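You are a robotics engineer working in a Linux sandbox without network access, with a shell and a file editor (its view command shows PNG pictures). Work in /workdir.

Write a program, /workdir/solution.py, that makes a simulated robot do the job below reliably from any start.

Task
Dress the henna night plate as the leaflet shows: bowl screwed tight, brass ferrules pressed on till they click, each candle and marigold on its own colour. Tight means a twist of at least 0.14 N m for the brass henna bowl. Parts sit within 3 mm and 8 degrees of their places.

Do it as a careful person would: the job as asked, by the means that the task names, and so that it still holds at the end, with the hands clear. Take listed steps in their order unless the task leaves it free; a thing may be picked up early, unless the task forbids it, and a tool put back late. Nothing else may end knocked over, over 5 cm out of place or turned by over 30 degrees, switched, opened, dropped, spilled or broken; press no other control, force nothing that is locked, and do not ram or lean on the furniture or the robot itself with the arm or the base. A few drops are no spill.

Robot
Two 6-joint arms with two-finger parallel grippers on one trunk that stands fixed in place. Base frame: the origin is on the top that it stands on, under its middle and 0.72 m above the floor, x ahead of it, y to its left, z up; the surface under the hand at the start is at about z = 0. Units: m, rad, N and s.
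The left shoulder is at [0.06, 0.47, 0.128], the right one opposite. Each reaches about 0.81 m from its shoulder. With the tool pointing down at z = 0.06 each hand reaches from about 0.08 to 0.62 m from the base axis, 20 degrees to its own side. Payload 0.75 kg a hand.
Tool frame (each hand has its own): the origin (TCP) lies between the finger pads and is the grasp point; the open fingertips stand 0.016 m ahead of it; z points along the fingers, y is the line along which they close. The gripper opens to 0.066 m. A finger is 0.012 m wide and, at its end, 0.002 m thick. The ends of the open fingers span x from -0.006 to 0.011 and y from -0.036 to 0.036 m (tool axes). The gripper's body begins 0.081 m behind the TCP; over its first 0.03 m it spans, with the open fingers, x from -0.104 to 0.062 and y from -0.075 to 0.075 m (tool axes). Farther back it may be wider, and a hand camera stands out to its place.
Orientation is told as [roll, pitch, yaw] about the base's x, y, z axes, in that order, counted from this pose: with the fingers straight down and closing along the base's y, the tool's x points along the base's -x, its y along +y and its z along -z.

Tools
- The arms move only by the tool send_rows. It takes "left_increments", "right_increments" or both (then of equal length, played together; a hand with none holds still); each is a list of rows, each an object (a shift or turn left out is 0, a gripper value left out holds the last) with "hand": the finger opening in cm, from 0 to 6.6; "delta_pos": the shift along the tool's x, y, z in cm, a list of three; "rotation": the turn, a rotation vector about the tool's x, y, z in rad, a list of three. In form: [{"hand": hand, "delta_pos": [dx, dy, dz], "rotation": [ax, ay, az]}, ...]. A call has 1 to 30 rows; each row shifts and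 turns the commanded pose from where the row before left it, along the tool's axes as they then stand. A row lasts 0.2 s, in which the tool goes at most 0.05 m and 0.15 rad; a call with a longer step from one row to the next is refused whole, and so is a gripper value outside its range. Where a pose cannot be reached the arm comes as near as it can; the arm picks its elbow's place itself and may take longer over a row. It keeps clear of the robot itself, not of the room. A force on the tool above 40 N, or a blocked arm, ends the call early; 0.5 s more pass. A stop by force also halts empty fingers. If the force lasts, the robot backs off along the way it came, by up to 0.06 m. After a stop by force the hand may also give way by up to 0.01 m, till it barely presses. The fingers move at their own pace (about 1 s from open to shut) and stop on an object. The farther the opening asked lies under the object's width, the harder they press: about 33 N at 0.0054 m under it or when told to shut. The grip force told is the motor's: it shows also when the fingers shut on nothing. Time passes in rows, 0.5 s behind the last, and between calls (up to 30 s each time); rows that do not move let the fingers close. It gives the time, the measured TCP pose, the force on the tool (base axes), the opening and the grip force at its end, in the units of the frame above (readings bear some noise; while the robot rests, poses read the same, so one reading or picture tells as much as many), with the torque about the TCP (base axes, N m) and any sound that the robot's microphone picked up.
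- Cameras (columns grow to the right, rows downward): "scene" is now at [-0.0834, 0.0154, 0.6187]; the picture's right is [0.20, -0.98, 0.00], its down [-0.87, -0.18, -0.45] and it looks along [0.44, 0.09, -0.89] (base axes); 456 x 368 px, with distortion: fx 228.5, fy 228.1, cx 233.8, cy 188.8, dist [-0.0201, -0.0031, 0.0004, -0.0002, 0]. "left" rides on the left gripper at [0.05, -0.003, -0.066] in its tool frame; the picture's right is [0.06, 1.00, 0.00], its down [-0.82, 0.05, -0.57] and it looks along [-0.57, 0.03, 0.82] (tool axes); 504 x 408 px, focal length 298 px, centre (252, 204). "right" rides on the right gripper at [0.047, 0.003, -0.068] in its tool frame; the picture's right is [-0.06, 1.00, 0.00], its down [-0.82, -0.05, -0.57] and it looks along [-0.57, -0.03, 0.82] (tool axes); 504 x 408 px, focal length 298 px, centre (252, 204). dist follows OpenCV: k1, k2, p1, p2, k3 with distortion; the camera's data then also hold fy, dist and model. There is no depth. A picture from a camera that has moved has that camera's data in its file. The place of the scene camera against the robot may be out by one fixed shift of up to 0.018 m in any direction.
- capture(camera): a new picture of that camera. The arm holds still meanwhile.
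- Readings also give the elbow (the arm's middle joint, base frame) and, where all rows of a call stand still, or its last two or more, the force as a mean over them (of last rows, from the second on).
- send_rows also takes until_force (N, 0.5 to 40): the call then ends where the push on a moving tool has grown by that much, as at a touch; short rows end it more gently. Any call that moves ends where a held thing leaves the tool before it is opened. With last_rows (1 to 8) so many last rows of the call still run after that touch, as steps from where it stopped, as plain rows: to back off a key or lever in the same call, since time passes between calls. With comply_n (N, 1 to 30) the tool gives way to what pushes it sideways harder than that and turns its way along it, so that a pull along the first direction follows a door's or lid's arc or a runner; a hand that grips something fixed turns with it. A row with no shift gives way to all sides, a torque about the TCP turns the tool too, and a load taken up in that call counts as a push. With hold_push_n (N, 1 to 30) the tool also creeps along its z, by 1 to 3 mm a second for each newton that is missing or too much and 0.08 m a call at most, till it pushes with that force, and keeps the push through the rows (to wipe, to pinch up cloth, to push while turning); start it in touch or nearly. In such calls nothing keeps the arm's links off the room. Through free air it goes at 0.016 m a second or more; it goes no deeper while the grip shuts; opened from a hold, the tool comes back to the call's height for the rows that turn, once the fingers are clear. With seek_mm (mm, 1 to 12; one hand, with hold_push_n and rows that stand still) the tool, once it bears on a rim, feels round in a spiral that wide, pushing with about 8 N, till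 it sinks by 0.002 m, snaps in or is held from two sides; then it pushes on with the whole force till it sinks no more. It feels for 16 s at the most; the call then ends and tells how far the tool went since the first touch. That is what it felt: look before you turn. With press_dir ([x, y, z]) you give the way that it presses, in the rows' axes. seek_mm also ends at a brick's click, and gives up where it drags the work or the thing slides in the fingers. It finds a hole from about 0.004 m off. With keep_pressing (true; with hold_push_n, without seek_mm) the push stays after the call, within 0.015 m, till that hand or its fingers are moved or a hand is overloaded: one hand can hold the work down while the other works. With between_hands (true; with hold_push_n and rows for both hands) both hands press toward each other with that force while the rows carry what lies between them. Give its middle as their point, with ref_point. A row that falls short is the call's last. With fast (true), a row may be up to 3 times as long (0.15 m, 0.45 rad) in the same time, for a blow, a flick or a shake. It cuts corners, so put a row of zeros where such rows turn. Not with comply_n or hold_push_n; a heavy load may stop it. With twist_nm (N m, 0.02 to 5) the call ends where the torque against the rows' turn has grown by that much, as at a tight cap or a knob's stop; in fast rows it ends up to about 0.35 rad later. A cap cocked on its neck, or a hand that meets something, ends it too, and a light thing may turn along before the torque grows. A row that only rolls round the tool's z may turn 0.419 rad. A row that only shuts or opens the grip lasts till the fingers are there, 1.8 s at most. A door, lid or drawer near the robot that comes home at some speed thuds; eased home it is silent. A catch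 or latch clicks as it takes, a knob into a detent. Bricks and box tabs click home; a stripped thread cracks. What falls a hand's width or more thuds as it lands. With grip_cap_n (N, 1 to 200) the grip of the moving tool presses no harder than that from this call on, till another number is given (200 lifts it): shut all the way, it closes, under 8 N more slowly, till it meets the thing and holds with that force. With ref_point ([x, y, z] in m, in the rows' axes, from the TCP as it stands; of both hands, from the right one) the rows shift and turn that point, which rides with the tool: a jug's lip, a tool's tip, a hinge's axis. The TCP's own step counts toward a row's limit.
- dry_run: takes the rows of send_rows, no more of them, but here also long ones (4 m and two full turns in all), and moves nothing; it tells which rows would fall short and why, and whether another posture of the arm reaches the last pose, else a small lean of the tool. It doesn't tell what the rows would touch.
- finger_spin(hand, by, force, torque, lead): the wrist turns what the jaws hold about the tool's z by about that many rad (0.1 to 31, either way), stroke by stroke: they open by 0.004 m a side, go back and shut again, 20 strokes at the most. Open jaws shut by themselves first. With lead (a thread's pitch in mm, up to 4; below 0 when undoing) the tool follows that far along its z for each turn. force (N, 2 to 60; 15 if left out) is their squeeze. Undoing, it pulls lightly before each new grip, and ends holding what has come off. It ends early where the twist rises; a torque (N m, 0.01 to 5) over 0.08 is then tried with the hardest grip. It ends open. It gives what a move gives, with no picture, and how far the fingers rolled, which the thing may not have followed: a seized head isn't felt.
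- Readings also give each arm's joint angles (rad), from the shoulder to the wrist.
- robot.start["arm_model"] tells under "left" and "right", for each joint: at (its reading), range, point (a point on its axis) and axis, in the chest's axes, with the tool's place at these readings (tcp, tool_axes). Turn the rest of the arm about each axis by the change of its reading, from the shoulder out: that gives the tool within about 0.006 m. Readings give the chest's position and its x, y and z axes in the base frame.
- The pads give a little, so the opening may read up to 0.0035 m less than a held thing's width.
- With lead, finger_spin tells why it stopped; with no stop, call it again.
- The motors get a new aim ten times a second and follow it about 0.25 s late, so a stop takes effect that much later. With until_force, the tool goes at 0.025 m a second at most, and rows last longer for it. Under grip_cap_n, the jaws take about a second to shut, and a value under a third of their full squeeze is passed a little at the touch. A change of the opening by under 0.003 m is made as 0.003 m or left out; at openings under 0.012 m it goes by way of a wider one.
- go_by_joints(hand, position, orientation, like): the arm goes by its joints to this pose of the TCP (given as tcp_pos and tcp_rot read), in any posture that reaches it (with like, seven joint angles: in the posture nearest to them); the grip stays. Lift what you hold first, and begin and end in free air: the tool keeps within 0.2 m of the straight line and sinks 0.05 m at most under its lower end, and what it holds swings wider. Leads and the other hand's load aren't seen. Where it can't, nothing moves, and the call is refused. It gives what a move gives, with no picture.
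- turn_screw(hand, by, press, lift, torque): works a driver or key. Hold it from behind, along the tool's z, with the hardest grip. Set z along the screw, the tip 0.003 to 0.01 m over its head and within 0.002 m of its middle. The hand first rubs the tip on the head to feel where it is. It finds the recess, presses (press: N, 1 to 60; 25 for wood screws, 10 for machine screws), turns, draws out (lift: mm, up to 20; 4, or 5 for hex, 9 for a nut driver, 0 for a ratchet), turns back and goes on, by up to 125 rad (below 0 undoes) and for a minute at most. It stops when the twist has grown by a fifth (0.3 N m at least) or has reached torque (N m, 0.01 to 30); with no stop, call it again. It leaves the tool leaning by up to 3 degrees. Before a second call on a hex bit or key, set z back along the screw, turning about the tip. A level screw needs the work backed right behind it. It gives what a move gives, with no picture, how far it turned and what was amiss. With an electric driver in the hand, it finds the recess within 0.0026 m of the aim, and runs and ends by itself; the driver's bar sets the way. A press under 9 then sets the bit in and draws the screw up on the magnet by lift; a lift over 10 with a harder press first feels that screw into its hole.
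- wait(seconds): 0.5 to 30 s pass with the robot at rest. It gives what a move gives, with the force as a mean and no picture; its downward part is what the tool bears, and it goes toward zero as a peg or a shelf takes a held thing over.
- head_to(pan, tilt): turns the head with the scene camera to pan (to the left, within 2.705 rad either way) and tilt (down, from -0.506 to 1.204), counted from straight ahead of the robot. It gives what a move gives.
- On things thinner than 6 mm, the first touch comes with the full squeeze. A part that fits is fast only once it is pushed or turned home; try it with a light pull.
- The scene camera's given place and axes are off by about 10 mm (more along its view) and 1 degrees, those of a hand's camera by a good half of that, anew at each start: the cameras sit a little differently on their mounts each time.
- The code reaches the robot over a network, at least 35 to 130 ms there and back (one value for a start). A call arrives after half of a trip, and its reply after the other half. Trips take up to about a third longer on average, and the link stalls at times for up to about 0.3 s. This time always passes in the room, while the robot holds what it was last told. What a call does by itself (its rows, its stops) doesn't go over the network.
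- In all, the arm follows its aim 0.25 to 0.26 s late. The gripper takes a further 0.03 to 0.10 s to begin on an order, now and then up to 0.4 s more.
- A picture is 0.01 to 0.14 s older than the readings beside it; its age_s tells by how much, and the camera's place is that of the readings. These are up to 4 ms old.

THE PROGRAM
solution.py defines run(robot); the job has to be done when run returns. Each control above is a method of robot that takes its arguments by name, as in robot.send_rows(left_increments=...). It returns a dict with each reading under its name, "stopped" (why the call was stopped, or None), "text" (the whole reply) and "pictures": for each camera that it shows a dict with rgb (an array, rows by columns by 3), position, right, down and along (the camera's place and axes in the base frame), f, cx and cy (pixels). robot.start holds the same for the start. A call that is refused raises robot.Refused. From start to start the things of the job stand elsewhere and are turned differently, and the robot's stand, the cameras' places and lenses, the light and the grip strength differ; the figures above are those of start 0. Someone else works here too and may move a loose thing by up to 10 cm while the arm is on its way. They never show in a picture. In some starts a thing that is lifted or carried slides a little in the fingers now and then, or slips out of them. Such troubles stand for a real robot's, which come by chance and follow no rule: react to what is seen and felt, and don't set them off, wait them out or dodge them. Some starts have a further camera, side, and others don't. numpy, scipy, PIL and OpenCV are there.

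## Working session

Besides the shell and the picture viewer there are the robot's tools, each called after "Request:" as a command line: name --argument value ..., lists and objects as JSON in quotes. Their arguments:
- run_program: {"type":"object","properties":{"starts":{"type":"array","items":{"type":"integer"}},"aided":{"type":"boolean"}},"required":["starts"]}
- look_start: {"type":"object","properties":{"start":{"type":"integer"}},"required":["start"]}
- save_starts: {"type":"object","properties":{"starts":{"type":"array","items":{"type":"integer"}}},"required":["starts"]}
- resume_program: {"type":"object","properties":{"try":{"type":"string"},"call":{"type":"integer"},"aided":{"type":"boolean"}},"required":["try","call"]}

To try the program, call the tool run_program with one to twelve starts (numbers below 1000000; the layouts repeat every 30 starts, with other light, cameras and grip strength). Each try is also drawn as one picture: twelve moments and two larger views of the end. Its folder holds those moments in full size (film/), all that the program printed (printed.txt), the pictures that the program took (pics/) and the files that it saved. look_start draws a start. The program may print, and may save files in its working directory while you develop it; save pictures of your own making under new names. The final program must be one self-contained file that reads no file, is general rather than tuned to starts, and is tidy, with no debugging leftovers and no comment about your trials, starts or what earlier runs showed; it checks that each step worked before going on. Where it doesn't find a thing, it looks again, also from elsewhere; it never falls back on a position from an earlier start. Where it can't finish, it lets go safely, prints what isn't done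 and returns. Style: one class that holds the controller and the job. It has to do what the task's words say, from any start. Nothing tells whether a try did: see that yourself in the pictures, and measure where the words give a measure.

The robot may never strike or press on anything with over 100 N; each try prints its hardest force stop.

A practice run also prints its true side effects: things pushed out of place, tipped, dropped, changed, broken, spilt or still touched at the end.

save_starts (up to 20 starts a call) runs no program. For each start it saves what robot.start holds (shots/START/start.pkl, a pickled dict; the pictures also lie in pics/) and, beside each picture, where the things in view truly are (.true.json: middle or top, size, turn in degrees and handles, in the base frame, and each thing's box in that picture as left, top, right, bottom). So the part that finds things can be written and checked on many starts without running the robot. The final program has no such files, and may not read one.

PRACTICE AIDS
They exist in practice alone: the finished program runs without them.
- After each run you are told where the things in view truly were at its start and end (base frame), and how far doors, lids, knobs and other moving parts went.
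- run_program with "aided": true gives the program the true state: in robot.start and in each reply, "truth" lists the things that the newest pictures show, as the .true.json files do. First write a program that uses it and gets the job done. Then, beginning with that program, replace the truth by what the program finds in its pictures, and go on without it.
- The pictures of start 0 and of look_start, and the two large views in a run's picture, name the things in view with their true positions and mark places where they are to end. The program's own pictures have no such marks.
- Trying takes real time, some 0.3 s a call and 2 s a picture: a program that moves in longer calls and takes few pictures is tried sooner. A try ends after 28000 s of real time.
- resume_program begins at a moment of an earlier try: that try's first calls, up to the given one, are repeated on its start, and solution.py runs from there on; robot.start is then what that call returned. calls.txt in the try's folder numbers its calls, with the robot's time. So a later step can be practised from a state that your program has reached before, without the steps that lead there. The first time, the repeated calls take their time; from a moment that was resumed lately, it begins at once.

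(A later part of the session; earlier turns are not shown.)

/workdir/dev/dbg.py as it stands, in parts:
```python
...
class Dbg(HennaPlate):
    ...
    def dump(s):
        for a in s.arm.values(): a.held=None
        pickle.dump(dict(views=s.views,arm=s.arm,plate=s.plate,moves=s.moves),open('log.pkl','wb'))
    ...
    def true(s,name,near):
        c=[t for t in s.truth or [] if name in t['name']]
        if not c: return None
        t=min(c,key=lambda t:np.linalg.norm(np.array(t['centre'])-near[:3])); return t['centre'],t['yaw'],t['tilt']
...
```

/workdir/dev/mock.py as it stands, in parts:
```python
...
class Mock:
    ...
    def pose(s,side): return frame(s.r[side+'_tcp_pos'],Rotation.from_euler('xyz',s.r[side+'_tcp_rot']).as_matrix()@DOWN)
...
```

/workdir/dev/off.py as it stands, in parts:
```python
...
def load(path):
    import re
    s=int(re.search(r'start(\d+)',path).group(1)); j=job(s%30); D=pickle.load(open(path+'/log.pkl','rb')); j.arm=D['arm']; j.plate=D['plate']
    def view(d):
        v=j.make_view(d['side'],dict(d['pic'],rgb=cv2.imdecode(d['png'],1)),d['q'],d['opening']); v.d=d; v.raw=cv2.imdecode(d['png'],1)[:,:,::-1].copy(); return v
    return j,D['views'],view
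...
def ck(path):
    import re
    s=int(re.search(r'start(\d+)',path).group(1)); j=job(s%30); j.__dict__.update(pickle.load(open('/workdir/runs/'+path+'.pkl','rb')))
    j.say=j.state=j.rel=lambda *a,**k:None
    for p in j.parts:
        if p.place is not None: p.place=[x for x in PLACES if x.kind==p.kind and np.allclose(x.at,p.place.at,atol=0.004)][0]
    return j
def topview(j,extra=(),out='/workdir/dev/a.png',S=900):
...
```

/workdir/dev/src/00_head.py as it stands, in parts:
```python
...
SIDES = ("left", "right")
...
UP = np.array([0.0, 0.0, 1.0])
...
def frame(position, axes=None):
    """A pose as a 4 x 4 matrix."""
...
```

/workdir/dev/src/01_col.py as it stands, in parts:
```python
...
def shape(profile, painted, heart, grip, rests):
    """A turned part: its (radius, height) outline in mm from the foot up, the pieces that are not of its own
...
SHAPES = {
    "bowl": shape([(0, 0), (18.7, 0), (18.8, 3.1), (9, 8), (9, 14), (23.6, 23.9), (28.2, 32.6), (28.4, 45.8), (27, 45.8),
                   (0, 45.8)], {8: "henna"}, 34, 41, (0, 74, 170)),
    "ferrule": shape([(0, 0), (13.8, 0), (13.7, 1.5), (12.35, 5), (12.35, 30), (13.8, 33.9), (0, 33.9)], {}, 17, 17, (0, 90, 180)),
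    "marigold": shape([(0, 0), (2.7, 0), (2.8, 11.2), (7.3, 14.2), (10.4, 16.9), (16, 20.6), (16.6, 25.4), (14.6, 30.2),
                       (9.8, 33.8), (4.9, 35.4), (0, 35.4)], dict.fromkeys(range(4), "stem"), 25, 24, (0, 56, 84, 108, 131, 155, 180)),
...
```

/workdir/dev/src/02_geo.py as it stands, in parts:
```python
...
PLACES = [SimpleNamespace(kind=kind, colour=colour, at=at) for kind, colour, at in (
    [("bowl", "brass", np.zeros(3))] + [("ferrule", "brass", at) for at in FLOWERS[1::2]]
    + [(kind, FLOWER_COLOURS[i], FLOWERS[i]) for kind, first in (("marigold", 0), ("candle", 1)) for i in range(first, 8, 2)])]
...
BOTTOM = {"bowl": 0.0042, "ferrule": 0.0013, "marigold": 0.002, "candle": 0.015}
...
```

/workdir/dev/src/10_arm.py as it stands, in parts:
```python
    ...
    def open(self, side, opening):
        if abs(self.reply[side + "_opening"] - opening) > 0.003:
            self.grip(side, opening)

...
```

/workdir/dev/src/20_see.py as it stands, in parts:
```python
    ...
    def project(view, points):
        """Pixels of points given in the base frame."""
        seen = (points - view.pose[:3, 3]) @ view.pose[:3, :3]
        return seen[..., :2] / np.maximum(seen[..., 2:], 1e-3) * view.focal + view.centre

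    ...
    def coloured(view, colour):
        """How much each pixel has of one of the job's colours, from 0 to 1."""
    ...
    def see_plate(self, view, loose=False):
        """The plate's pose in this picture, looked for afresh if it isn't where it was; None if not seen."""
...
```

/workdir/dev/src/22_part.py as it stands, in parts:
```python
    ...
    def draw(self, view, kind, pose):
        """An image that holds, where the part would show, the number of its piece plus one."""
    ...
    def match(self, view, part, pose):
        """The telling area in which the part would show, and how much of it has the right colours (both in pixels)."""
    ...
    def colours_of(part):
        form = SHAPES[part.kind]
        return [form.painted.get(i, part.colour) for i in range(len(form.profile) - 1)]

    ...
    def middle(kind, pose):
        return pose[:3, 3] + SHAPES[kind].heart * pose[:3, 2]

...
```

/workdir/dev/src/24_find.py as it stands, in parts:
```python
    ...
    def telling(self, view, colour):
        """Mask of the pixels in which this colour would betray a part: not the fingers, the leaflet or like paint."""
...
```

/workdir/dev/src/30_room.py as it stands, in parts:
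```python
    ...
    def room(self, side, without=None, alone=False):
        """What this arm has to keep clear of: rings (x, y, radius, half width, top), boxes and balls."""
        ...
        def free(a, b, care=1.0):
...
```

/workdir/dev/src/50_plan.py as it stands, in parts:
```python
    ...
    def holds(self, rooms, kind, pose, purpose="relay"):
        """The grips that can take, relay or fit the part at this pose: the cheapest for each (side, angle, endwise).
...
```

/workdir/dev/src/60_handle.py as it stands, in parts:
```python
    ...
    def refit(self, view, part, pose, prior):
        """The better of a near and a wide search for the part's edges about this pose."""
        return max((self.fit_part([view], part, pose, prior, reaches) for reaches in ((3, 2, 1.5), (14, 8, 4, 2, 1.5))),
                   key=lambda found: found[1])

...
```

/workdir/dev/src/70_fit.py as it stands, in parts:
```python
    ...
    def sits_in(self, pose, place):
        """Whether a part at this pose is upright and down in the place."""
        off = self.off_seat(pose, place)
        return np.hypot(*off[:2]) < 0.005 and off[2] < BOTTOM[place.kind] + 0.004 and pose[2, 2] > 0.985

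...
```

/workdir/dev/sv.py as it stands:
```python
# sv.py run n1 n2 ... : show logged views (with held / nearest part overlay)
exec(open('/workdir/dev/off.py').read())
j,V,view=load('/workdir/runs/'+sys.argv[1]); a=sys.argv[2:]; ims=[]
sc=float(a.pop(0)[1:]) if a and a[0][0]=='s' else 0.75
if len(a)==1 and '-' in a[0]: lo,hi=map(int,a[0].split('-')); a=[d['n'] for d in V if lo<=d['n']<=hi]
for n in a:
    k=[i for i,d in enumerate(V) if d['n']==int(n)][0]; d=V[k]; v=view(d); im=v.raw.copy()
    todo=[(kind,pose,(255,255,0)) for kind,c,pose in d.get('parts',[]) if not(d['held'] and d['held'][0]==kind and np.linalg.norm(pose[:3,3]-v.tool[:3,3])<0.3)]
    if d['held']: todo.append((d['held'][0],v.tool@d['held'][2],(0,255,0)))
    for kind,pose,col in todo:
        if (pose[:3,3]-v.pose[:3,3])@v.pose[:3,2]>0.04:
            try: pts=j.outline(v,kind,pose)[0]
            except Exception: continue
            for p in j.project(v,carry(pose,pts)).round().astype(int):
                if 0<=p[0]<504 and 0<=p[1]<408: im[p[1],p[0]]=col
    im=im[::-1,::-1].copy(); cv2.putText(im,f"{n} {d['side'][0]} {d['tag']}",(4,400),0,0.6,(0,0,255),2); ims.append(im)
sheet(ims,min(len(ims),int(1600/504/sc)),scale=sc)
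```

View /workdir/start0/pics/000_scene.png

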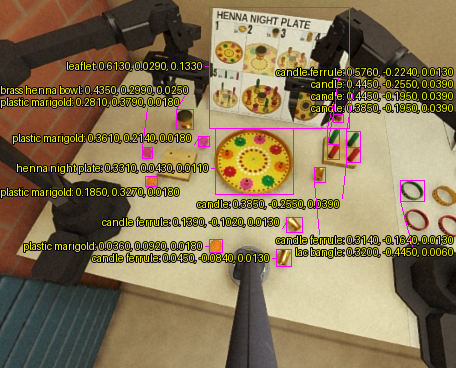

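```bash
cd /workdir && cp -r dev/src dev/src_bak4 && cat > dev/x.py <<'E'
exec(open('/workdir/dev/off.py').read())
j=ck('032_start24/ck424')
for p in j.parts: print(p.kind,p.colour,p.place is not None,j.middle(p.kind,p.pose),p.pose[:3,2])
print(j.blocks,j.plate[:3,3])
part=[p for p in j.parts if p.kind=='ferrule' and p.place is None and abs(p.pose[0,3]-0.4)<0.03][0]
rooms={s:j.room(s,part,alone=True) for s in SIDES}
H=j.holds(rooms,'ferrule',part.pose,'take'); print({k:round(v.cost,2) for k,v in H.items()})
topview(j)
E
python3 dev/x.py; grep -n "plan\|TROUBLE" runs/032_start24/dbg.txt | cut -c1-150 | head -20; python3 dev/sv.py 032_start24 s1.0 417-420 2>&1 | tail -3; cp dev/a.png dev/b.png; python3 dev/x.py >/dev/null
```

```text
bowl brass True [0.3188 0.0394 0.0423] [-0.0008  0.0004  1.    ]
ferrule brass True [0.2631 0.1049 0.0223] [-0.0008  0.0004  1.    ]
ferrule brass True [ 0.2534 -0.0164  0.0224] [-0.0008  0.0004  1.    ]
ferrule brass True [0.3843 0.0952 0.0224] [-0.0008  0.0004  1.    ]
ferrule brass False [ 0.4031 -0.156   0.0133] [ 0.5126  0.8586 -0.0024]
marigold pink False [0.4124 0.4137 0.026 ] [-0.0003  0.0014  1.    ]
marigold pink False [0.3384 0.2409 0.0258] [0.0036 0.0005 1.    ]
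marigold orange False [0.0633 0.2426 0.0261] [-0.0065  0.0043  1.    ]
marigold orange False [0.156  0.2678 0.0096] [ 0.0667 -0.0242 -0.9975]
candle green False [ 0.4421 -0.2601  0.0399] [ 0.0113 -0.0138  0.9998]
candle green False [ 0.4431 -0.2005  0.0385] [0.0054 0.0037 1.    ]
candle red False [ 0.3825 -0.2595  0.0389] [-0.0002 -0.0004  1.    ]
candle red False [ 0.3833 -0.1998  0.039 ] [0.0006 0.0041 1.    ]
[array([ 0.412, -0.224,  0.   ]), array([0.276, 0.276, 0.   ])] [0.3188 0.0394 0.0041]
{}
3:#81 t154 plan bowl brass ('left', np.int64(0), False) 0.0 None
65:#191 t332 plan ferrule brass ('right', np.int64(-40), False) 1.66 (array([ 0.132, -0.1  ,  0.   ]), array([0., 0., 1.]))
75:#212 t375 plan ferrule brass ('left', np.int64(20), False) 0.24 None
113:#263 t443 plan ferrule brass ('right', np.int64(90), False) 2.66 (array([ 0.088 , -0.176 ,  0.0138]), array([0.7071, 0.7071, 0.    ]))
123:#283 t490 plan ferrule brass ('left', np.int64(-40), False) 1.65 (array([0.1 , 0.14, 0.  ]), array([0., 0., 1.]))
133:#304 t534 plan ferrule brass ('right', np.int64(20), False) 0.28 None
167:#344 t598 plan ferrule brass ('left', np.int64(50), False) 1.75 (array([ 0.1  , -0.132,  0.   ]), array([0., 0., 1.]))
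177:#366 t644 plan ferrule brass ('left', np.int64(20), False) 0.28 None
215:#415 t717 TROUBLE no grip gets the ferrule to its place
219:#420 t735 TROUBLE no grip gets the ferrule to its place
223:#424 t751 TROUBLE no grip gets the ferrule to its place
227:#429 t767 TROUBLE no grip gets the ferrule to its place
231:#433 t783 TROUBLE no grip gets the ferrule to its place
235:#438 t800 TROUBLE no grip gets the ferrule to its place
239:#442 t814 TROUBLE no grip gets the ferrule to its place
243:#447 t832 TROUBLE no grip gets the ferrule to its place
```

View /workdir/dev/b.png

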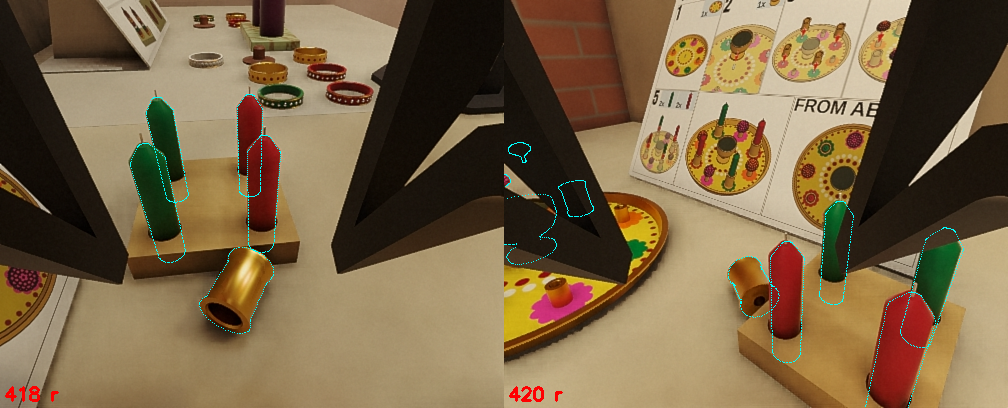

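View /workdir/dev/a.png

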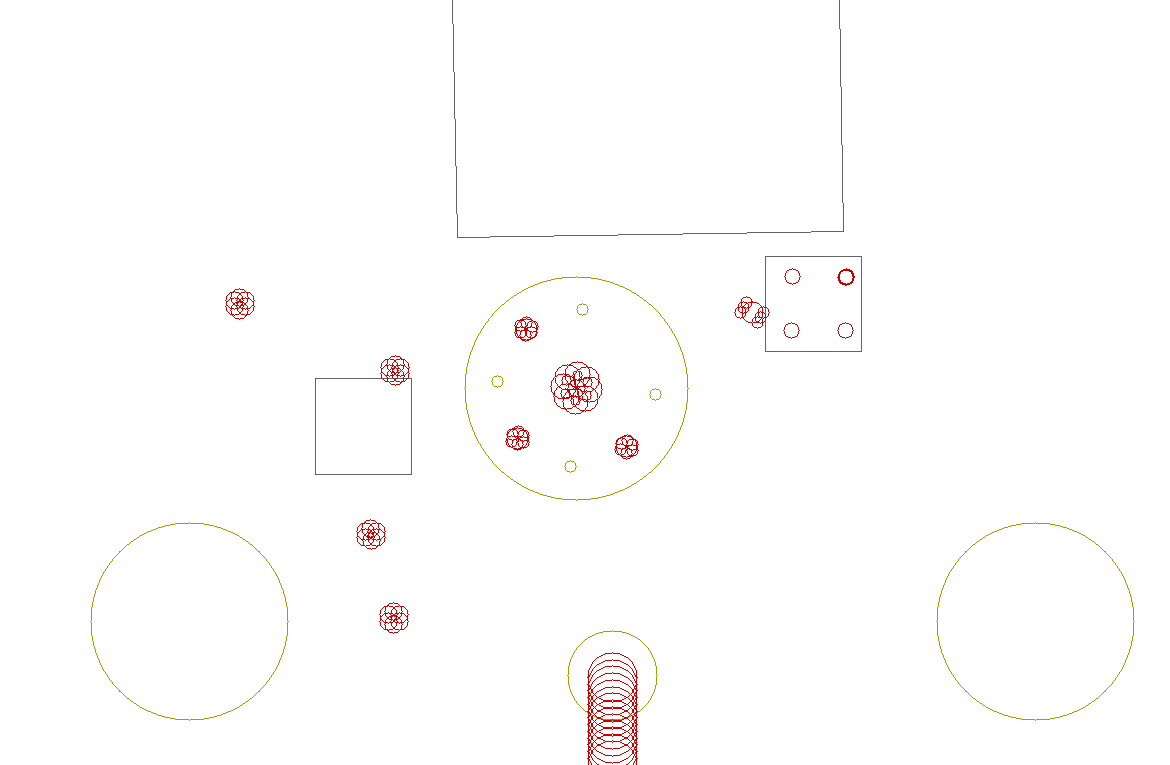

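```bash
cd /workdir && python3 - <<'E'
import json,glob
for f in glob.glob('shots/24/pics/*scene*.true.json')+glob.glob('shots/24/*scene*.true.json'):
    for t in json.load(open(f)) if isinstance(json.load(open(f)),list) else json.load(open(f)).get('things',[]):
        print(t['name'],t.get('centre'),t.get('yaw'),t.get('tilt'),t.get('size'))
E
cat dev/t8.py; grep -n "inspect ferrule" runs/032_start24/dbg.txt | cut -c1-170 | head
```

```text
henna night plate [0.323, 0.041, 0.011] -4.0 0 [0.248, 0.248, 0.021]
candle [0.385, -0.195, 0.039] 180.0 0 [0.018, 0.018, 0.078]
candle [0.445, -0.195, 0.039] 180.0 0 [0.018, 0.018, 0.078]
candle [0.385, -0.255, 0.039] 180.0 0 [0.018, 0.018, 0.078]
plastic marigold [0.059, 0.241, 0.018] -166.0 0 [0.034, 0.034, 0.036]
plastic marigold [0.334, 0.244, 0.018] 131.0 0 [0.034, 0.034, 0.036]
brass henna bowl [0.421, 0.331, 0.025] 165.0 0 [0.057, 0.057, 0.049]
candle ferrule [0.135, 0.053, 0.013] -64.0 91 [0.027, 0.027, 0.034]
candle ferrule [0.149, -0.171, 0.013] -44.0 91 [0.027, 0.027, 0.034]
candle ferrule [0.479, -0.374, 0.013] -33.0 91 [0.027, 0.027, 0.034]
candle ferrule [0.404, -0.152, 0.013] 60.0 91 [0.027, 0.027, 0.034]
leaflet [0.586, -0.033, 0.133] -88.0 0 [0.42, 0.193, 0.265]
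lac bangle [0.32, -0.445, 0.006] -90.0 0 [0.062, 0.062, 0.012]
lac bangle [0.225, -0.445, 0.006] -90.0 0 [0.062, 0.062, 0.012]
# planner on all 30 layouts (truth from the shots; random headings)
exec(open('/workdir/dev/off.py').read())
K={'brass henna bowl':'bowl','candle ferrule':'ferrule','plastic marigold':'marigold','candle':'candle'}
def layout(n,rng):
    j=job(n); T={}; j.say=lambda *a:setattr(j,'said',a)
    for f in glob.glob(f'/workdir/shots/{n}/pics/*.true.json'):
        for t in json.load(open(f))['things']: T[t['name'],tuple(t['centre'])]=t
    T=list(T.values()); j.boxes={}
    for t in T:
        c=np.array(t['centre'])
        if t['name']=='henna night plate': j.plate=frame([c[0],c[1],0.004],rz(np.radians(t['yaw'])))
        if t['name']=='leaflet' and c[1]>-0.4:
            R=rz(np.radians(t['yaw']+90)); j.leaflet=frame(np.r_[c[:2],0]-0.0965*R[:,0],R@ry(0.49)); j.boxes['leaflet']=(j.leaflet@frame([0.1,0,0.1525]),np.array([0.104,0.214,0.156]))
    C=[t['centre'] for t in T if t['name']=='candle']
    if j.plate is None or len(C)<4: return None
    b=np.r_[np.mean(C,0)[:2],0]; j.blocks=[b,np.array([0.265,b[1]+0.5,0])]
    for i,b in enumerate(j.blocks): j.boxes[i]=(frame(b),np.array([0.053,0.053,0.02]))
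    for t in T:
        if t['name'] in K:
            k=K[t['name']]; at=np.r_[t['centre'][:2],0]; at[2]=j.floor(k,at)
            j.parts.append(SimpleNamespace(kind=k,colour='x',pose=j.resting(k,at,np.radians(t['tilt']),np.radians(t['yaw'])+np.pi*rng.integers(2)),place=None))
    return j
if __name__=='__main__':
  rng=np.random.default_rng(1)
  for n in map(int,sys.argv[1:]):
    j=layout(n,rng)
    if j is None: continue
    out=[]; t0=time.time()
    for kind in ('bowl','ferrule','marigold','candle'):
        for part,pl in zip([p for p in j.parts if p.kind==kind],[p for p in PLACES if p.kind==kind]):
            s=''
            for k in range(5):
                try: m,_,stop=j.plan(part,[pl]); m.stop=stop
                except Trouble as e: s+='FAIL'+str(part.pose[:2,3].round(2)); break
                s+='%s%d%s'%(m.side[0],j.said[3][1],'e'*j.said[3][2])+('' if k else '(%.1f)'%j.said[4])
                if m.stop is None: break
                part.pose=m.stop; s+='^' if m.stop[2,2]>0.9 else '_'
            part.pose=j.seat(pl,BOTTOM[kind]); part.place=pl
            if 'FAIL' in s or float(s[s.index('(')+1:s.index(')')])>(3.2 if kind=='ferrule' else 2.2): out.append(kind[0].upper()+':'+s)
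    print(n,' '.join(out),'%.0fs'%(time.time()-t0),flush=True)
63:#191 t332 inspect ferrule brass [ 0.148  -0.172   0.0144] -> [ 0.1482 -0.1719  0.0136] [ 0.6978 -0.7163 -0.0041] q 0.53 ([0.149, -0.171, 0.013], -44.0, 91)
73:#212 t375 inspect ferrule brass [ 0.1316 -0.0998  0.0177] -> [ 0.1314 -0.0995  0.0173] [ 0.0009 -0.0013  1.    ] q 0.53 ([0.132, -0.1, 0.017], -23.0, 0)
111:#263 t443 inspect ferrule brass [ 0.4748 -0.3799  0.0126] -> [ 0.4748 -0.3796  0.013 ] [ 0.8334 -0.5526 -0.0067] q 0.62 ([0.479, -0.374, 0.013], -33.0, 91)
121:#283 t490 inspect ferrule brass [ 0.1006 -0.1648  0.0131] -> [ 0.1026 -0.1662  0.0141] [ 0.7153  0.6988 -0.0052] q 0.50 ([0.104, -0.167, 0.014], -40.0, 91)
131:#304 t534 inspect ferrule brass [0.1001 0.1401 0.0178] -> [0.0998 0.14   0.0171] [ 0.0012 -0.0068  1.    ] q 0.34 ([0.097, 0.14, 0.017], -62.0, 0)
165:#344 t598 inspect ferrule brass [0.1376 0.0524 0.0136] -> [0.1372 0.0525 0.0134] [ 0.4269 -0.9043 -0.0004] q 0.60 ([0.135, 0.053, 0.013], -64.0, 91)
175:#366 t644 inspect ferrule brass [ 0.1007 -0.1321  0.017 ] -> [ 0.0996 -0.1323  0.0174] [ 0.0004 -0.002   1.    ] q 0.48 ([0.101, -0.133, 0.017], 15.0, 0)
213:#415 t717 inspect ferrule brass [ 0.4029 -0.1543  0.0144] -> [ 0.4032 -0.1563  0.0131] [ 0.5135  0.8581 -0.0016] q 0.44 ([0.404, -0.152, 0.013], 60.0, 91)
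217:#420 t735 inspect ferrule brass [ 0.4032 -0.1563  0.0131] -> [ 0.4033 -0.1562  0.0134] [ 0.5092  0.8606 -0.0024] q 0.41 ([0.404, -0.152, 0.013], 60.0, 91)
221:#424 t751 inspect ferrule brass [ 0.4033 -0.1562  0.0134] -> [ 0.4031 -0.156   0.0133] [ 0.5126  0.8586 -0.0024] q 0.44 ([0.404, -0.152, 0.013], 60.0, 91)
```

```bash
cd /workdir && cat > dev/x.py <<'E'
exec(open('/workdir/dev/off.py').read())
j=ck('032_start24/ck424')
part=[p for p in j.parts if p.kind=='ferrule' and p.place is None and abs(p.pose[0,3]-0.4)<0.03][0]
rooms={s:j.room(s,part,alone=True) for s in SIDES}
for sl in (0.004,0.008,0.011,-0.008):
    t=time.time(); H=j.holds(rooms,'ferrule',part.pose@frame(sl*UP),'take'); print(sl,{(k[0][0],int(k[1]),k[2]):round(float(v.cost),2) for k,v in H.items()},time.time()-t)
E
python3 dev/x.py
for k in bowl ferrule marigold candle; do echo $k; cat runs/029*/dbg.txt runs/030*/dbg.txt runs/032*/dbg.txt | grep "standing $k" | sed 's/.* q \([0-9.]*\) col \([0-9.]*\).*/\1 \2/' | python3 -c "
import sys,numpy as np
A=np.loadtxt(sys.stdin); print(len(A),'q',np.percentile(A[:,0],[0,2,5,25,50]).round(2),'col',np.sort(A[:,1])[:14],np.percentile(A[:,1],[25,50]))"; done
```

```text
0.004 {('r', 60, False): 1.6, ('r', 70, False): 1.05, ('r', 80, False): 1.38} 0.23791193962097168
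0.008 {('r', 60, False): 0.59, ('r', 70, False): 0.45, ('r', 80, False): 0.48, ('r', 90, False): 0.88, ('r', 100, False): 1.25} 0.225264310836792
0.011 {('r', 60, False): 0.48, ('r', 70, False): 0.3, ('r', 80, False): 0.31, ('r', 90, False): 0.41, ('r', -80, False): 1.4, ('r', 100, False): 1.14} 0.20681118965148926
-0.008 {} 0.24590158462524414
bowl
135 q [0.46 0.58 0.67 0.77 0.85] col [0.46 0.47 0.54 0.56 0.57 0.57 0.59 0.6  0.61 0.61 0.62 0.62 0.62 0.63] [0.66 0.67]
ferrule
281 q [0.04 0.31 0.39 0.62 0.72] col [0.   0.01 0.09 0.14 0.22 0.27 0.36 0.37 0.37 0.42 0.42 0.42 0.47 0.49] [0.63 0.69]
marigold
263 q [0.05 0.4  0.45 0.55 0.62] col [0.   0.   0.   0.   0.   0.   0.   0.   0.   0.   0.   0.   0.03 0.06] [0.77 0.87]
candle
281 q [0.   0.2  0.46 0.61 0.67] col [0. 0. 0. 0. 0. 0. 0. 0. 0. 0. 0. 0. 0. 0.] [0.78 0.86]
```

```bash
cd /workdir && cat > dev/t30.py <<'E'
# seated test: positives and negatives from logged views
exec(open('/workdir/dev/off.py').read())
import re,multiprocessing as mp
cv2.setNumThreads(1)
for a in sys.argv[1:]:
    if a.endswith('.py'): exec(open(a).read())
def one(path):
    j,V,view=load(path); j.say=lambda *a:None; out=[]
    cks=sorted(glob.glob(path+'/ck*.pkl')); K=pickle.load(open(cks[0],'rb')); j.leaflet=K['leaflet']; j.blocks=K['blocks']
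    ns={int(m) for m in re.findall(r'#(\d+) t\d+ standing (?:marigold|candle)[^\n]*\n#\d+ t\d+ seated',open(path+'/dbg.txt').read())}
    for d in V:
        if d['n'] not in ns: continue
        v=view(d); j.plate=d['plate']; pl=j.see_plate(v)
        if pl is None: continue
        j.plate=pl
        tp=[t for t in d['truth'] if 'plate' in t['name']]
        if not tp: continue
        off=np.r_[tp[0]['centre'][:2]-pl[:2,3],0]
        for place in PLACES[5:]:
            seat=j.seat(place,BOTTOM[place.kind]); px=j.project(v,j.middle(place.kind,seat))
            if not(10<px[0]<494 and 10<px[1]<398) or not v.free[int(px[1]),int(px[0])]: continue
            there=any((t['name']=='candle' if place.kind=='candle' else 'marigold' in t['name']) and np.linalg.norm((t['centre']-off-seat[:3,3])[:2])<0.007 for t in d['truth'])
            part=SimpleNamespace(kind=place.kind,colour=place.colour,pose=seat,place=place)
            old,middle=seat,j.middle(part.kind,seat)
            pose,q=j.refit(v,part,old,lambda p:np.r_[(j.middle(part.kind,p)-middle)/0.003,(p[:3,2]-old[:3,2])/0.04])
            area,right=j.match(v,part,pose); im=j.draw(v,part.kind,pose); own=np.array([False]+[c==part.colour for c in j.colours_of(part)])[im]&v.free
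            out.append((path.split('/')[-1],d['n'],place.kind,place.colour,there,j.sits_in(pose,place),q,int(area),right/(area+1),int(own.sum()),float(j.coloured(v,part.colour)[own].sum()/(own.sum()+1)),np.linalg.norm(v.pose[:3,3]-middle)))
    return out
with mp.Pool(2) as p: R=sum(p.map(one,sorted(glob.glob('/workdir/runs/030_*')+glob.glob('/workdir/runs/032_*')),1),[])
pickle.dump(R,open('/workdir/dev/R30.pkl','wb'))
E
time python3 dev/t30.py && cat > dev/x.py <<'E'
import pickle,numpy as np,collections
R=pickle.load(open('/workdir/dev/R30.pkl','rb')); G=collections.defaultdict(list)
for r in R: G[r[2],r[3],r[4]].append(r)
for k in sorted(G):
    g=[r for r in G[k] if r[5] and r[6]>0.22]
    print(k,len(G[k]),'pass now',len(g))
    if k[2]: print('   own share',np.percentile([r[10] for r in g],[0,2,5,10,25,50]).round(2),'q',np.percentile([r[6] for r in g],[0,5,25,50]).round(2),' telling(>60)',np.percentile([r[8] for r in g if r[7]>60],[0,2,5,10,25,50]).round(2))
    else:
        for r in sorted(g,key=lambda r:-r[10])[:7]: print('   ',r[0],r[1],'q %.2f area %d tell %.2f own %d share %.2f dist %.2f'%r[6:])
E
python3 dev/x.py
```

```text
('candle', 'green', False) 66 pass now 1
    030_start12 474 q 0.23 area 439 tell 0.00 own 1909 share 0.03 dist 0.25
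('candle', 'green', True) 70 pass now 70
   own share [0.4  0.49 0.52 0.66 0.74 0.79] q [0.48 0.48 0.59 0.63]  telling(>60) [0.55 0.69 0.72 0.74 0.8  0.85]
('candle', 'red', False) 70 pass now 5
    030_start11 743 q 0.32 area 1273 tell 0.45 own 1273 share 0.45 dist 0.27
    030_start15 597 q 0.28 area 1436 tell 0.34 own 1436 share 0.34 dist 0.26
    032_start17 610 q 0.23 area 1709 tell 0.13 own 1709 share 0.13 dist 0.26
    032_start17 779 q 0.26 area 1540 tell 0.05 own 1540 share 0.05 dist 0.22
    032_start22 577 q 0.23 area 3623 tell 0.02 own 3623 share 0.02 dist 0.13
('candle', 'red', True) 70 pass now 63
   own share [0.31 0.63 0.69 0.72 0.76 0.84] q [0.4  0.57 0.65 0.71]  telling(>60) [0.29 0.58 0.67 0.74 0.79 0.87]
('marigold', 'orange', False) 29 pass now 10
    032_start20 810 q 0.36 area 0 tell 0.00 own 1576 share 0.77 dist 0.26
    032_start22 577 q 0.26 area 362 tell 0.00 own 1855 share 0.42 dist 0.20
    032_start20 609 q 0.35 area 125 tell 0.00 own 685 share 0.38 dist 0.23
    032_start20 645 q 0.46 area 3810 tell 0.37 own 4419 share 0.35 dist 0.13
    032_start18 539 q 0.35 area 264 tell 0.00 own 1216 share 0.34 dist 0.22
    032_start20 741 q 0.42 area 700 tell 0.06 own 1713 share 0.29 dist 0.21
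    030_start12 505 q 0.22 area 378 tell 0.00 own 1152 share 0.24 dist 0.23
('marigold', 'orange', True) 134 pass now 132
   own share [0.26 0.41 0.5  0.69 0.83 0.89] q [0.31 0.39 0.47 0.54]  telling(>60) [0.19 0.32 0.47 0.54 0.7  0.82]
('marigold', 'pink', False) 16 pass now 0
('marigold', 'pink', True) 133 pass now 132
   own share [0.06 0.34 0.45 0.56 0.78 0.87] q [0.24 0.42 0.54 0.61]  telling(>60) [0.07 0.32 0.44 0.65 0.79 0.85]
real	0m20.209s
user	0m35.105s
sys	0m1.826s
```

```bash
cd /workdir && cat > dev/x.py <<'E'
import pickle,numpy as np,collections
R=pickle.load(open('/workdir/dev/R30.pkl','rb')); G=collections.defaultdict(list)
for r in R: G[r[2],r[3],r[4],r[11]<0.17].append(r)
for k in sorted(G):
    g=np.array([(r[6],r[10]) for r in G[k] if r[5] and r[6]>0.22]).reshape(-1,2)
    print(k,len(G[k]),len(g),'share>.55',(g[:,1]>.55).sum(),'prod>.3',(g.prod(1)>.3).sum(),'prod>.25',(g.prod(1)>.25).sum(),np.sort(g.prod(1))[:6].round(2) if k[2] else np.sort(g.prod(1))[-3:].round(2))
E
python3 dev/x.py; grep -l doubtful runs/0[23]*/dbg.txt; grep -A4 -h doubtful runs/0[23]*/dbg.txt | cut -c1-170 | head -30
```

```text
('candle', 'green', False, np.False_) 53 1 share>.55 0 prod>.3 0 prod>.25 0 [0.01]
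('candle', 'green', False, np.True_) 13 0 share>.55 0 prod>.3 0 prod>.25 0 []
('candle', 'green', True, np.False_) 40 40 share>.55 35 prod>.3 35 prod>.25 37 [0.19 0.24 0.24 0.25 0.26 0.32]
('candle', 'green', True, np.True_) 30 30 share>.55 30 prod>.3 30 prod>.25 30 [0.37 0.39 0.43 0.45 0.46 0.47]
('candle', 'red', False, np.False_) 59 4 share>.55 0 prod>.3 0 prod>.25 0 [0.03 0.1  0.14]
('candle', 'red', False, np.True_) 11 1 share>.55 0 prod>.3 0 prod>.25 0 [0.]
('candle', 'red', True, np.False_) 34 34 share>.55 33 prod>.3 33 prod>.25 33 [0.13 0.38 0.39 0.4  0.41 0.46]
('candle', 'red', True, np.True_) 36 29 share>.55 29 prod>.3 29 prod>.25 29 [0.52 0.52 0.52 0.55 0.55 0.56]
('marigold', 'orange', False, np.False_) 28 9 share>.55 1 prod>.3 0 prod>.25 1 [0.12 0.13 0.28]
('marigold', 'orange', False, np.True_) 1 1 share>.55 0 prod>.3 0 prod>.25 0 [0.16]
('marigold', 'orange', True, np.False_) 105 103 share>.55 95 prod>.3 91 prod>.25 93 [0.08 0.11 0.15 0.16 0.17 0.18]
('marigold', 'orange', True, np.True_) 29 29 share>.55 29 prod>.3 29 prod>.25 29 [0.34 0.44 0.44 0.45 0.45 0.45]
('marigold', 'pink', False, np.False_) 16 0 share>.55 0 prod>.3 0 prod>.25 0 []
('marigold', 'pink', True, np.False_) 103 102 share>.55 89 prod>.3 88 prod>.25 91 [0.01 0.04 0.09 0.18 0.19 0.2 ]
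('marigold', 'pink', True, np.True_) 30 30 share>.55 30 prod>.3 30 prod>.25 30 [0.34 0.38 0.41 0.43 0.43 0.44]
```

```bash
cd /workdir && mkdir -p dev/pt && cat > dev/pt/c9.py <<'E'
SHAPES["candle"]=shape([(0, 0), (9.0, 0), (9.0, 69.5), (3.1, 78.3), (0, 78.3)], {}, 40, 55, (0, 90))
E
python3 dev/t29.py candle; python3 dev/t29.py candle dev/pt/c9.py; python3 dev/t29.py marigold -v | cut -c1-120
```

```text
('candle', 'green', False) 115 median z,ray,side,tilt [ 1.  -1.8  0.  -1.5] sd [0.95 0.95 0.67 1.4 ] |z|>2: 0.16 >3: 0.00  |ray|>2: 0.38  |tilt|>3: 0.08
('candle', 'green', True) 67 median z,ray,side,tilt [ 0.6 -1.9 -0.   0.1] sd [1.8  0.86 0.62 2.16] |z|>2: 0.13 >3: 0.10  |ray|>2: 0.43  |tilt|>3: 0.19
('candle', 'red', False) 118 median z,ray,side,tilt [ 1.4 -1.9  0.1 -1.9] sd [ 2.79  1.07  1.04 64.49] |z|>2: 0.35 >3: 0.22  |ray|>2: 0.42  |tilt|>3: 0.29
('candle', 'red', True) 63 median z,ray,side,tilt [ 1.  -2.   0.  -0.1] sd [ 1.55  1.49  0.82 52.64] |z|>2: 0.27 >3: 0.16  |ray|>2: 0.49  |tilt|>3: 0.22
('candle', 'green', False) 114 median z,ray,side,tilt [-0.7  0.9  0.  -0.2] sd [0.78 1.04 0.66 1.47] |z|>2: 0.07 >3: 0.00  |ray|>2: 0.11  |tilt|>3: 0.03
('candle', 'green', True) 68 median z,ray,side,tilt [-0.5  0.7  0.   3.3] sd [1.88 1.2  0.62 3.2 ] |z|>2: 0.26 >3: 0.13  |ray|>2: 0.15  |tilt|>3: 0.57
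('candle', 'red', False) 118 median z,ray,side,tilt [-0.3  0.5  0.1 -0.7] sd [ 2.33  1.27  0.85 64.91] |z|>2: 0.19 >3: 0.18  |ray|>2: 0.10  |tilt|>3: 0.21
('candle', 'red', True) 63 median z,ray,side,tilt [0.3 0.3 0.1 2.7] sd [ 1.88  1.93  0.65 53.62] |z|>2: 0.30 >3: 0.14  |ray|>2: 0.19  |tilt|>3: 0.60
('marigold', 'orange', False) 99 median z,ray,side,tilt [ 0.4 -0.1  0.1 -0.2] sd [0.88 1.25 0.66 2.59] |z|>2: 0.03 >3: 0
('marigold', 'orange', True) 54 median z,ray,side,tilt [ 0.5 -0.3  0.1  0.4] sd [1.44 2.27 0.64 3.12] |z|>2: 0.13 >3: 0.
('marigold', 'pink', False) 97 median z,ray,side,tilt [ 0.3  0.  -0.1 -0.1] sd [0.44 0.59 0.62 0.79] |z|>2: 0.00 >3: 0.0
('marigold', 'pink', True) 51 median z,ray,side,tilt [ 0.3  0.  -0.2  0.4] sd [0.58 1.35 0.71 2.32] |z|>2: 0.00 >3: 0.00
029_start0 799 marigold orange True -4.6 3.8 0.6 2.2 12 
029_start0 803 marigold orange False 0.1 -0.0 0.5 9.4 14 
029_start5 555 marigold pink True 1.4 -2.7 -0.2 6.2 0 
029_start5 623 marigold orange False 1.7 -2.6 -0.2 5.0 1 
029_start5 631 marigold orange False -5.8 -0.6 1.4 1.5 21 
029_start5 704 marigold orange True 0.1 2.9 0.6 3.0 4 
029_start6 503 marigold pink True 1.8 -2.8 -0.2 6.3 1 
029_start6 572 marigold orange True 2.9 0.2 0.4 1.1 0 
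029_start9 529 marigold pink True 0.5 -2.1 -0.3 6.8 0 
030_start10 516 marigold orange True 1.3 -2.7 1.0 3.5 1 
030_start10 611 marigold pink True 0.2 1.7 -1.8 10.2 1 
030_start11 605 marigold pink True 0.1 -1.1 0.1 12.3 6 
030_start15 486 marigold pink True 1.0 -3.1 -1.2 7.0 4 
030_start15 538 marigold orange False 1.4 -0.6 -1.5 0.4 4 
030_start15 548 marigold orange False -1.0 2.3 -1.5 0.1 4 
030_start15 555 marigold orange True -2.3 3.0 -1.4 0.9 9 
030_start15 558 marigold orange False -3.3 5.4 -0.2 3.0 9 
030_start15 571 marigold orange True -2.6 3.7 -0.3 5.4 14 
030_start15 574 marigold orange False 0.4 -0.3 -0.1 13.8 9 
030_start15 578 marigold orange True 1.6 -4.6 0.2 3.5 3 
030_start16 570 marigold pink True 1.8 -3.0 1.3 5.9 1 
032_start18 564 marigold orange True 2.5 -4.0 1.0 9.8 1 
032_start20 625 marigold orange False 2.3 -3.8 0.5 4.8 1 
032_start20 629 marigold orange True 3.3 -8.1 -0.3 11.4 1 
032_start20 632 marigold orange False 1.0 -7.1 -0.2 0.9 12 
032_start20 642 marigold orange True 1.6 -8.6 -0.2 5.2 9 
032_start21 586 marigold orange True 0.2 2.9 0.5 1.7 2 
032_start21 603 marigold orange True -5.9 -1.9 0.4 0.6 2 
032_start23 573 marigold pink True -1.1 3.4 -0.2 5.9 1 
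```

```bash
cd /workdir && grep -n -A28 "^#605 \|^#608 \|^#609 " runs/032_start20/dbg.txt | grep "held\|rel\|plan" | cut -c1-150 | head -30; python3 dev/sv.py 032_start20 s1.0 612-633
```

```text
349:#605 t1050 z1.5 rel [-0.6 -0.4  2.7] [ 0.1 -0.1] F [1.7, -1.2, 6.3] 
350-#606 t1050 held marigold [4.4 0.1 4. ] [-0.512  0.034 -0.858] q 0.51 op 0.0313
352-#606 t1050 sunk rel [ 0.  -1.2  3.2] [-0.3  0.9] F [1.7, -1.2, 6.3] 
359-#614 t1060 plan marigold orange ('left', np.int64(30), False) 0.26 None
363-#621 t1071 held marigold [2.7 0.2 4.9] [-0.498 -0.025 -0.867] q 0.72 op 0.031
364-#623 t1075 held marigold [2.6 0.3 4.9] [-0.508 -0.022 -0.861] q 0.65 op 0.031
366-#624 t1076 over rel [ 0.4 -0.9 23.9] [0.1 0.1] F [1.4, -0.4, 2.7] 
367-#625 t1076 held marigold [4.9 0.2 1.8] [-0.579 -0.022 -0.815] q 0.49 op 0.031
369-#626 t1078 over rel [-0.  -0.1 19.5] [-0.2  0. ] F [0.5, -0.6, 3.8] 
370-#627 t1078 z17.0 rel [-0.4 -0.1 19. ] [0.1 0. ] F [0.2, 1.3, 7.8] 
371-#628 t1079 z14.5 rel [-2.2 -0.4 18.4] [ 0.4 -0.1] F [-0.2, 1.2, 9.2] 
372-#629 t1079 held marigold [ 6.9  0.  -1.8] [-0.734 -0.022 -0.679] q 0.54 op 0.031
374-#629 t1079 sunk rel [ 6.6 -0.7 20.8] [-11.3   0.9] F [-0.2, 1.2, 9.2] 
375-#631 t1082 over rel [ 0.1 -0.3 23.9] [-0.2 -0. ] F [0.4, -1.3, 3.2] 
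376-#632 t1082 held marigold [ 6.   0.  -0.3] [-0.72  -0.022 -0.693] q 0.41 op 0.031
378-#635 t1085 over rel [ 0.1  0.2 19.9] [0.2 0.1] F [-4.8, 4.5, 1.0] 
379-#636 t1085 z17.2 rel [ 0.4 -0.4 17.7] [0.5 0.3] F [1.7, -0.1, 3.0] 
380-#637 t1086 z14.6 rel [-0.3 -1.  14.8] [0.5 0.4] F [0.9, -0.9, 2.9] 
381-#638 t1087 z12.0 rel [-0.6 -1.  11.6] [0.4 0.2] F [0.6, -0.9, 3.2] 
382-#639 t1088 z8.2 rel [-1.1 -1.2  8.3] [0.5 0.2] F [0.0, -1.1, 3.3] 
383-#640 t1089 z4.9 rel [-1.8 -1.4  5.5] [0.7 0.1] F [-0.4, -1.1, 4.0] 
384-#641 t1090 z1.5 rel [-2.9 -1.5  3.9] [1.  0.1] F [-1.8, 0.5, 8.0] 
385-#642 t1090 held marigold [ 6.4 -0.  -1.6] [-0.791 -0.02  -0.611] q 0.39 op 0.031
```

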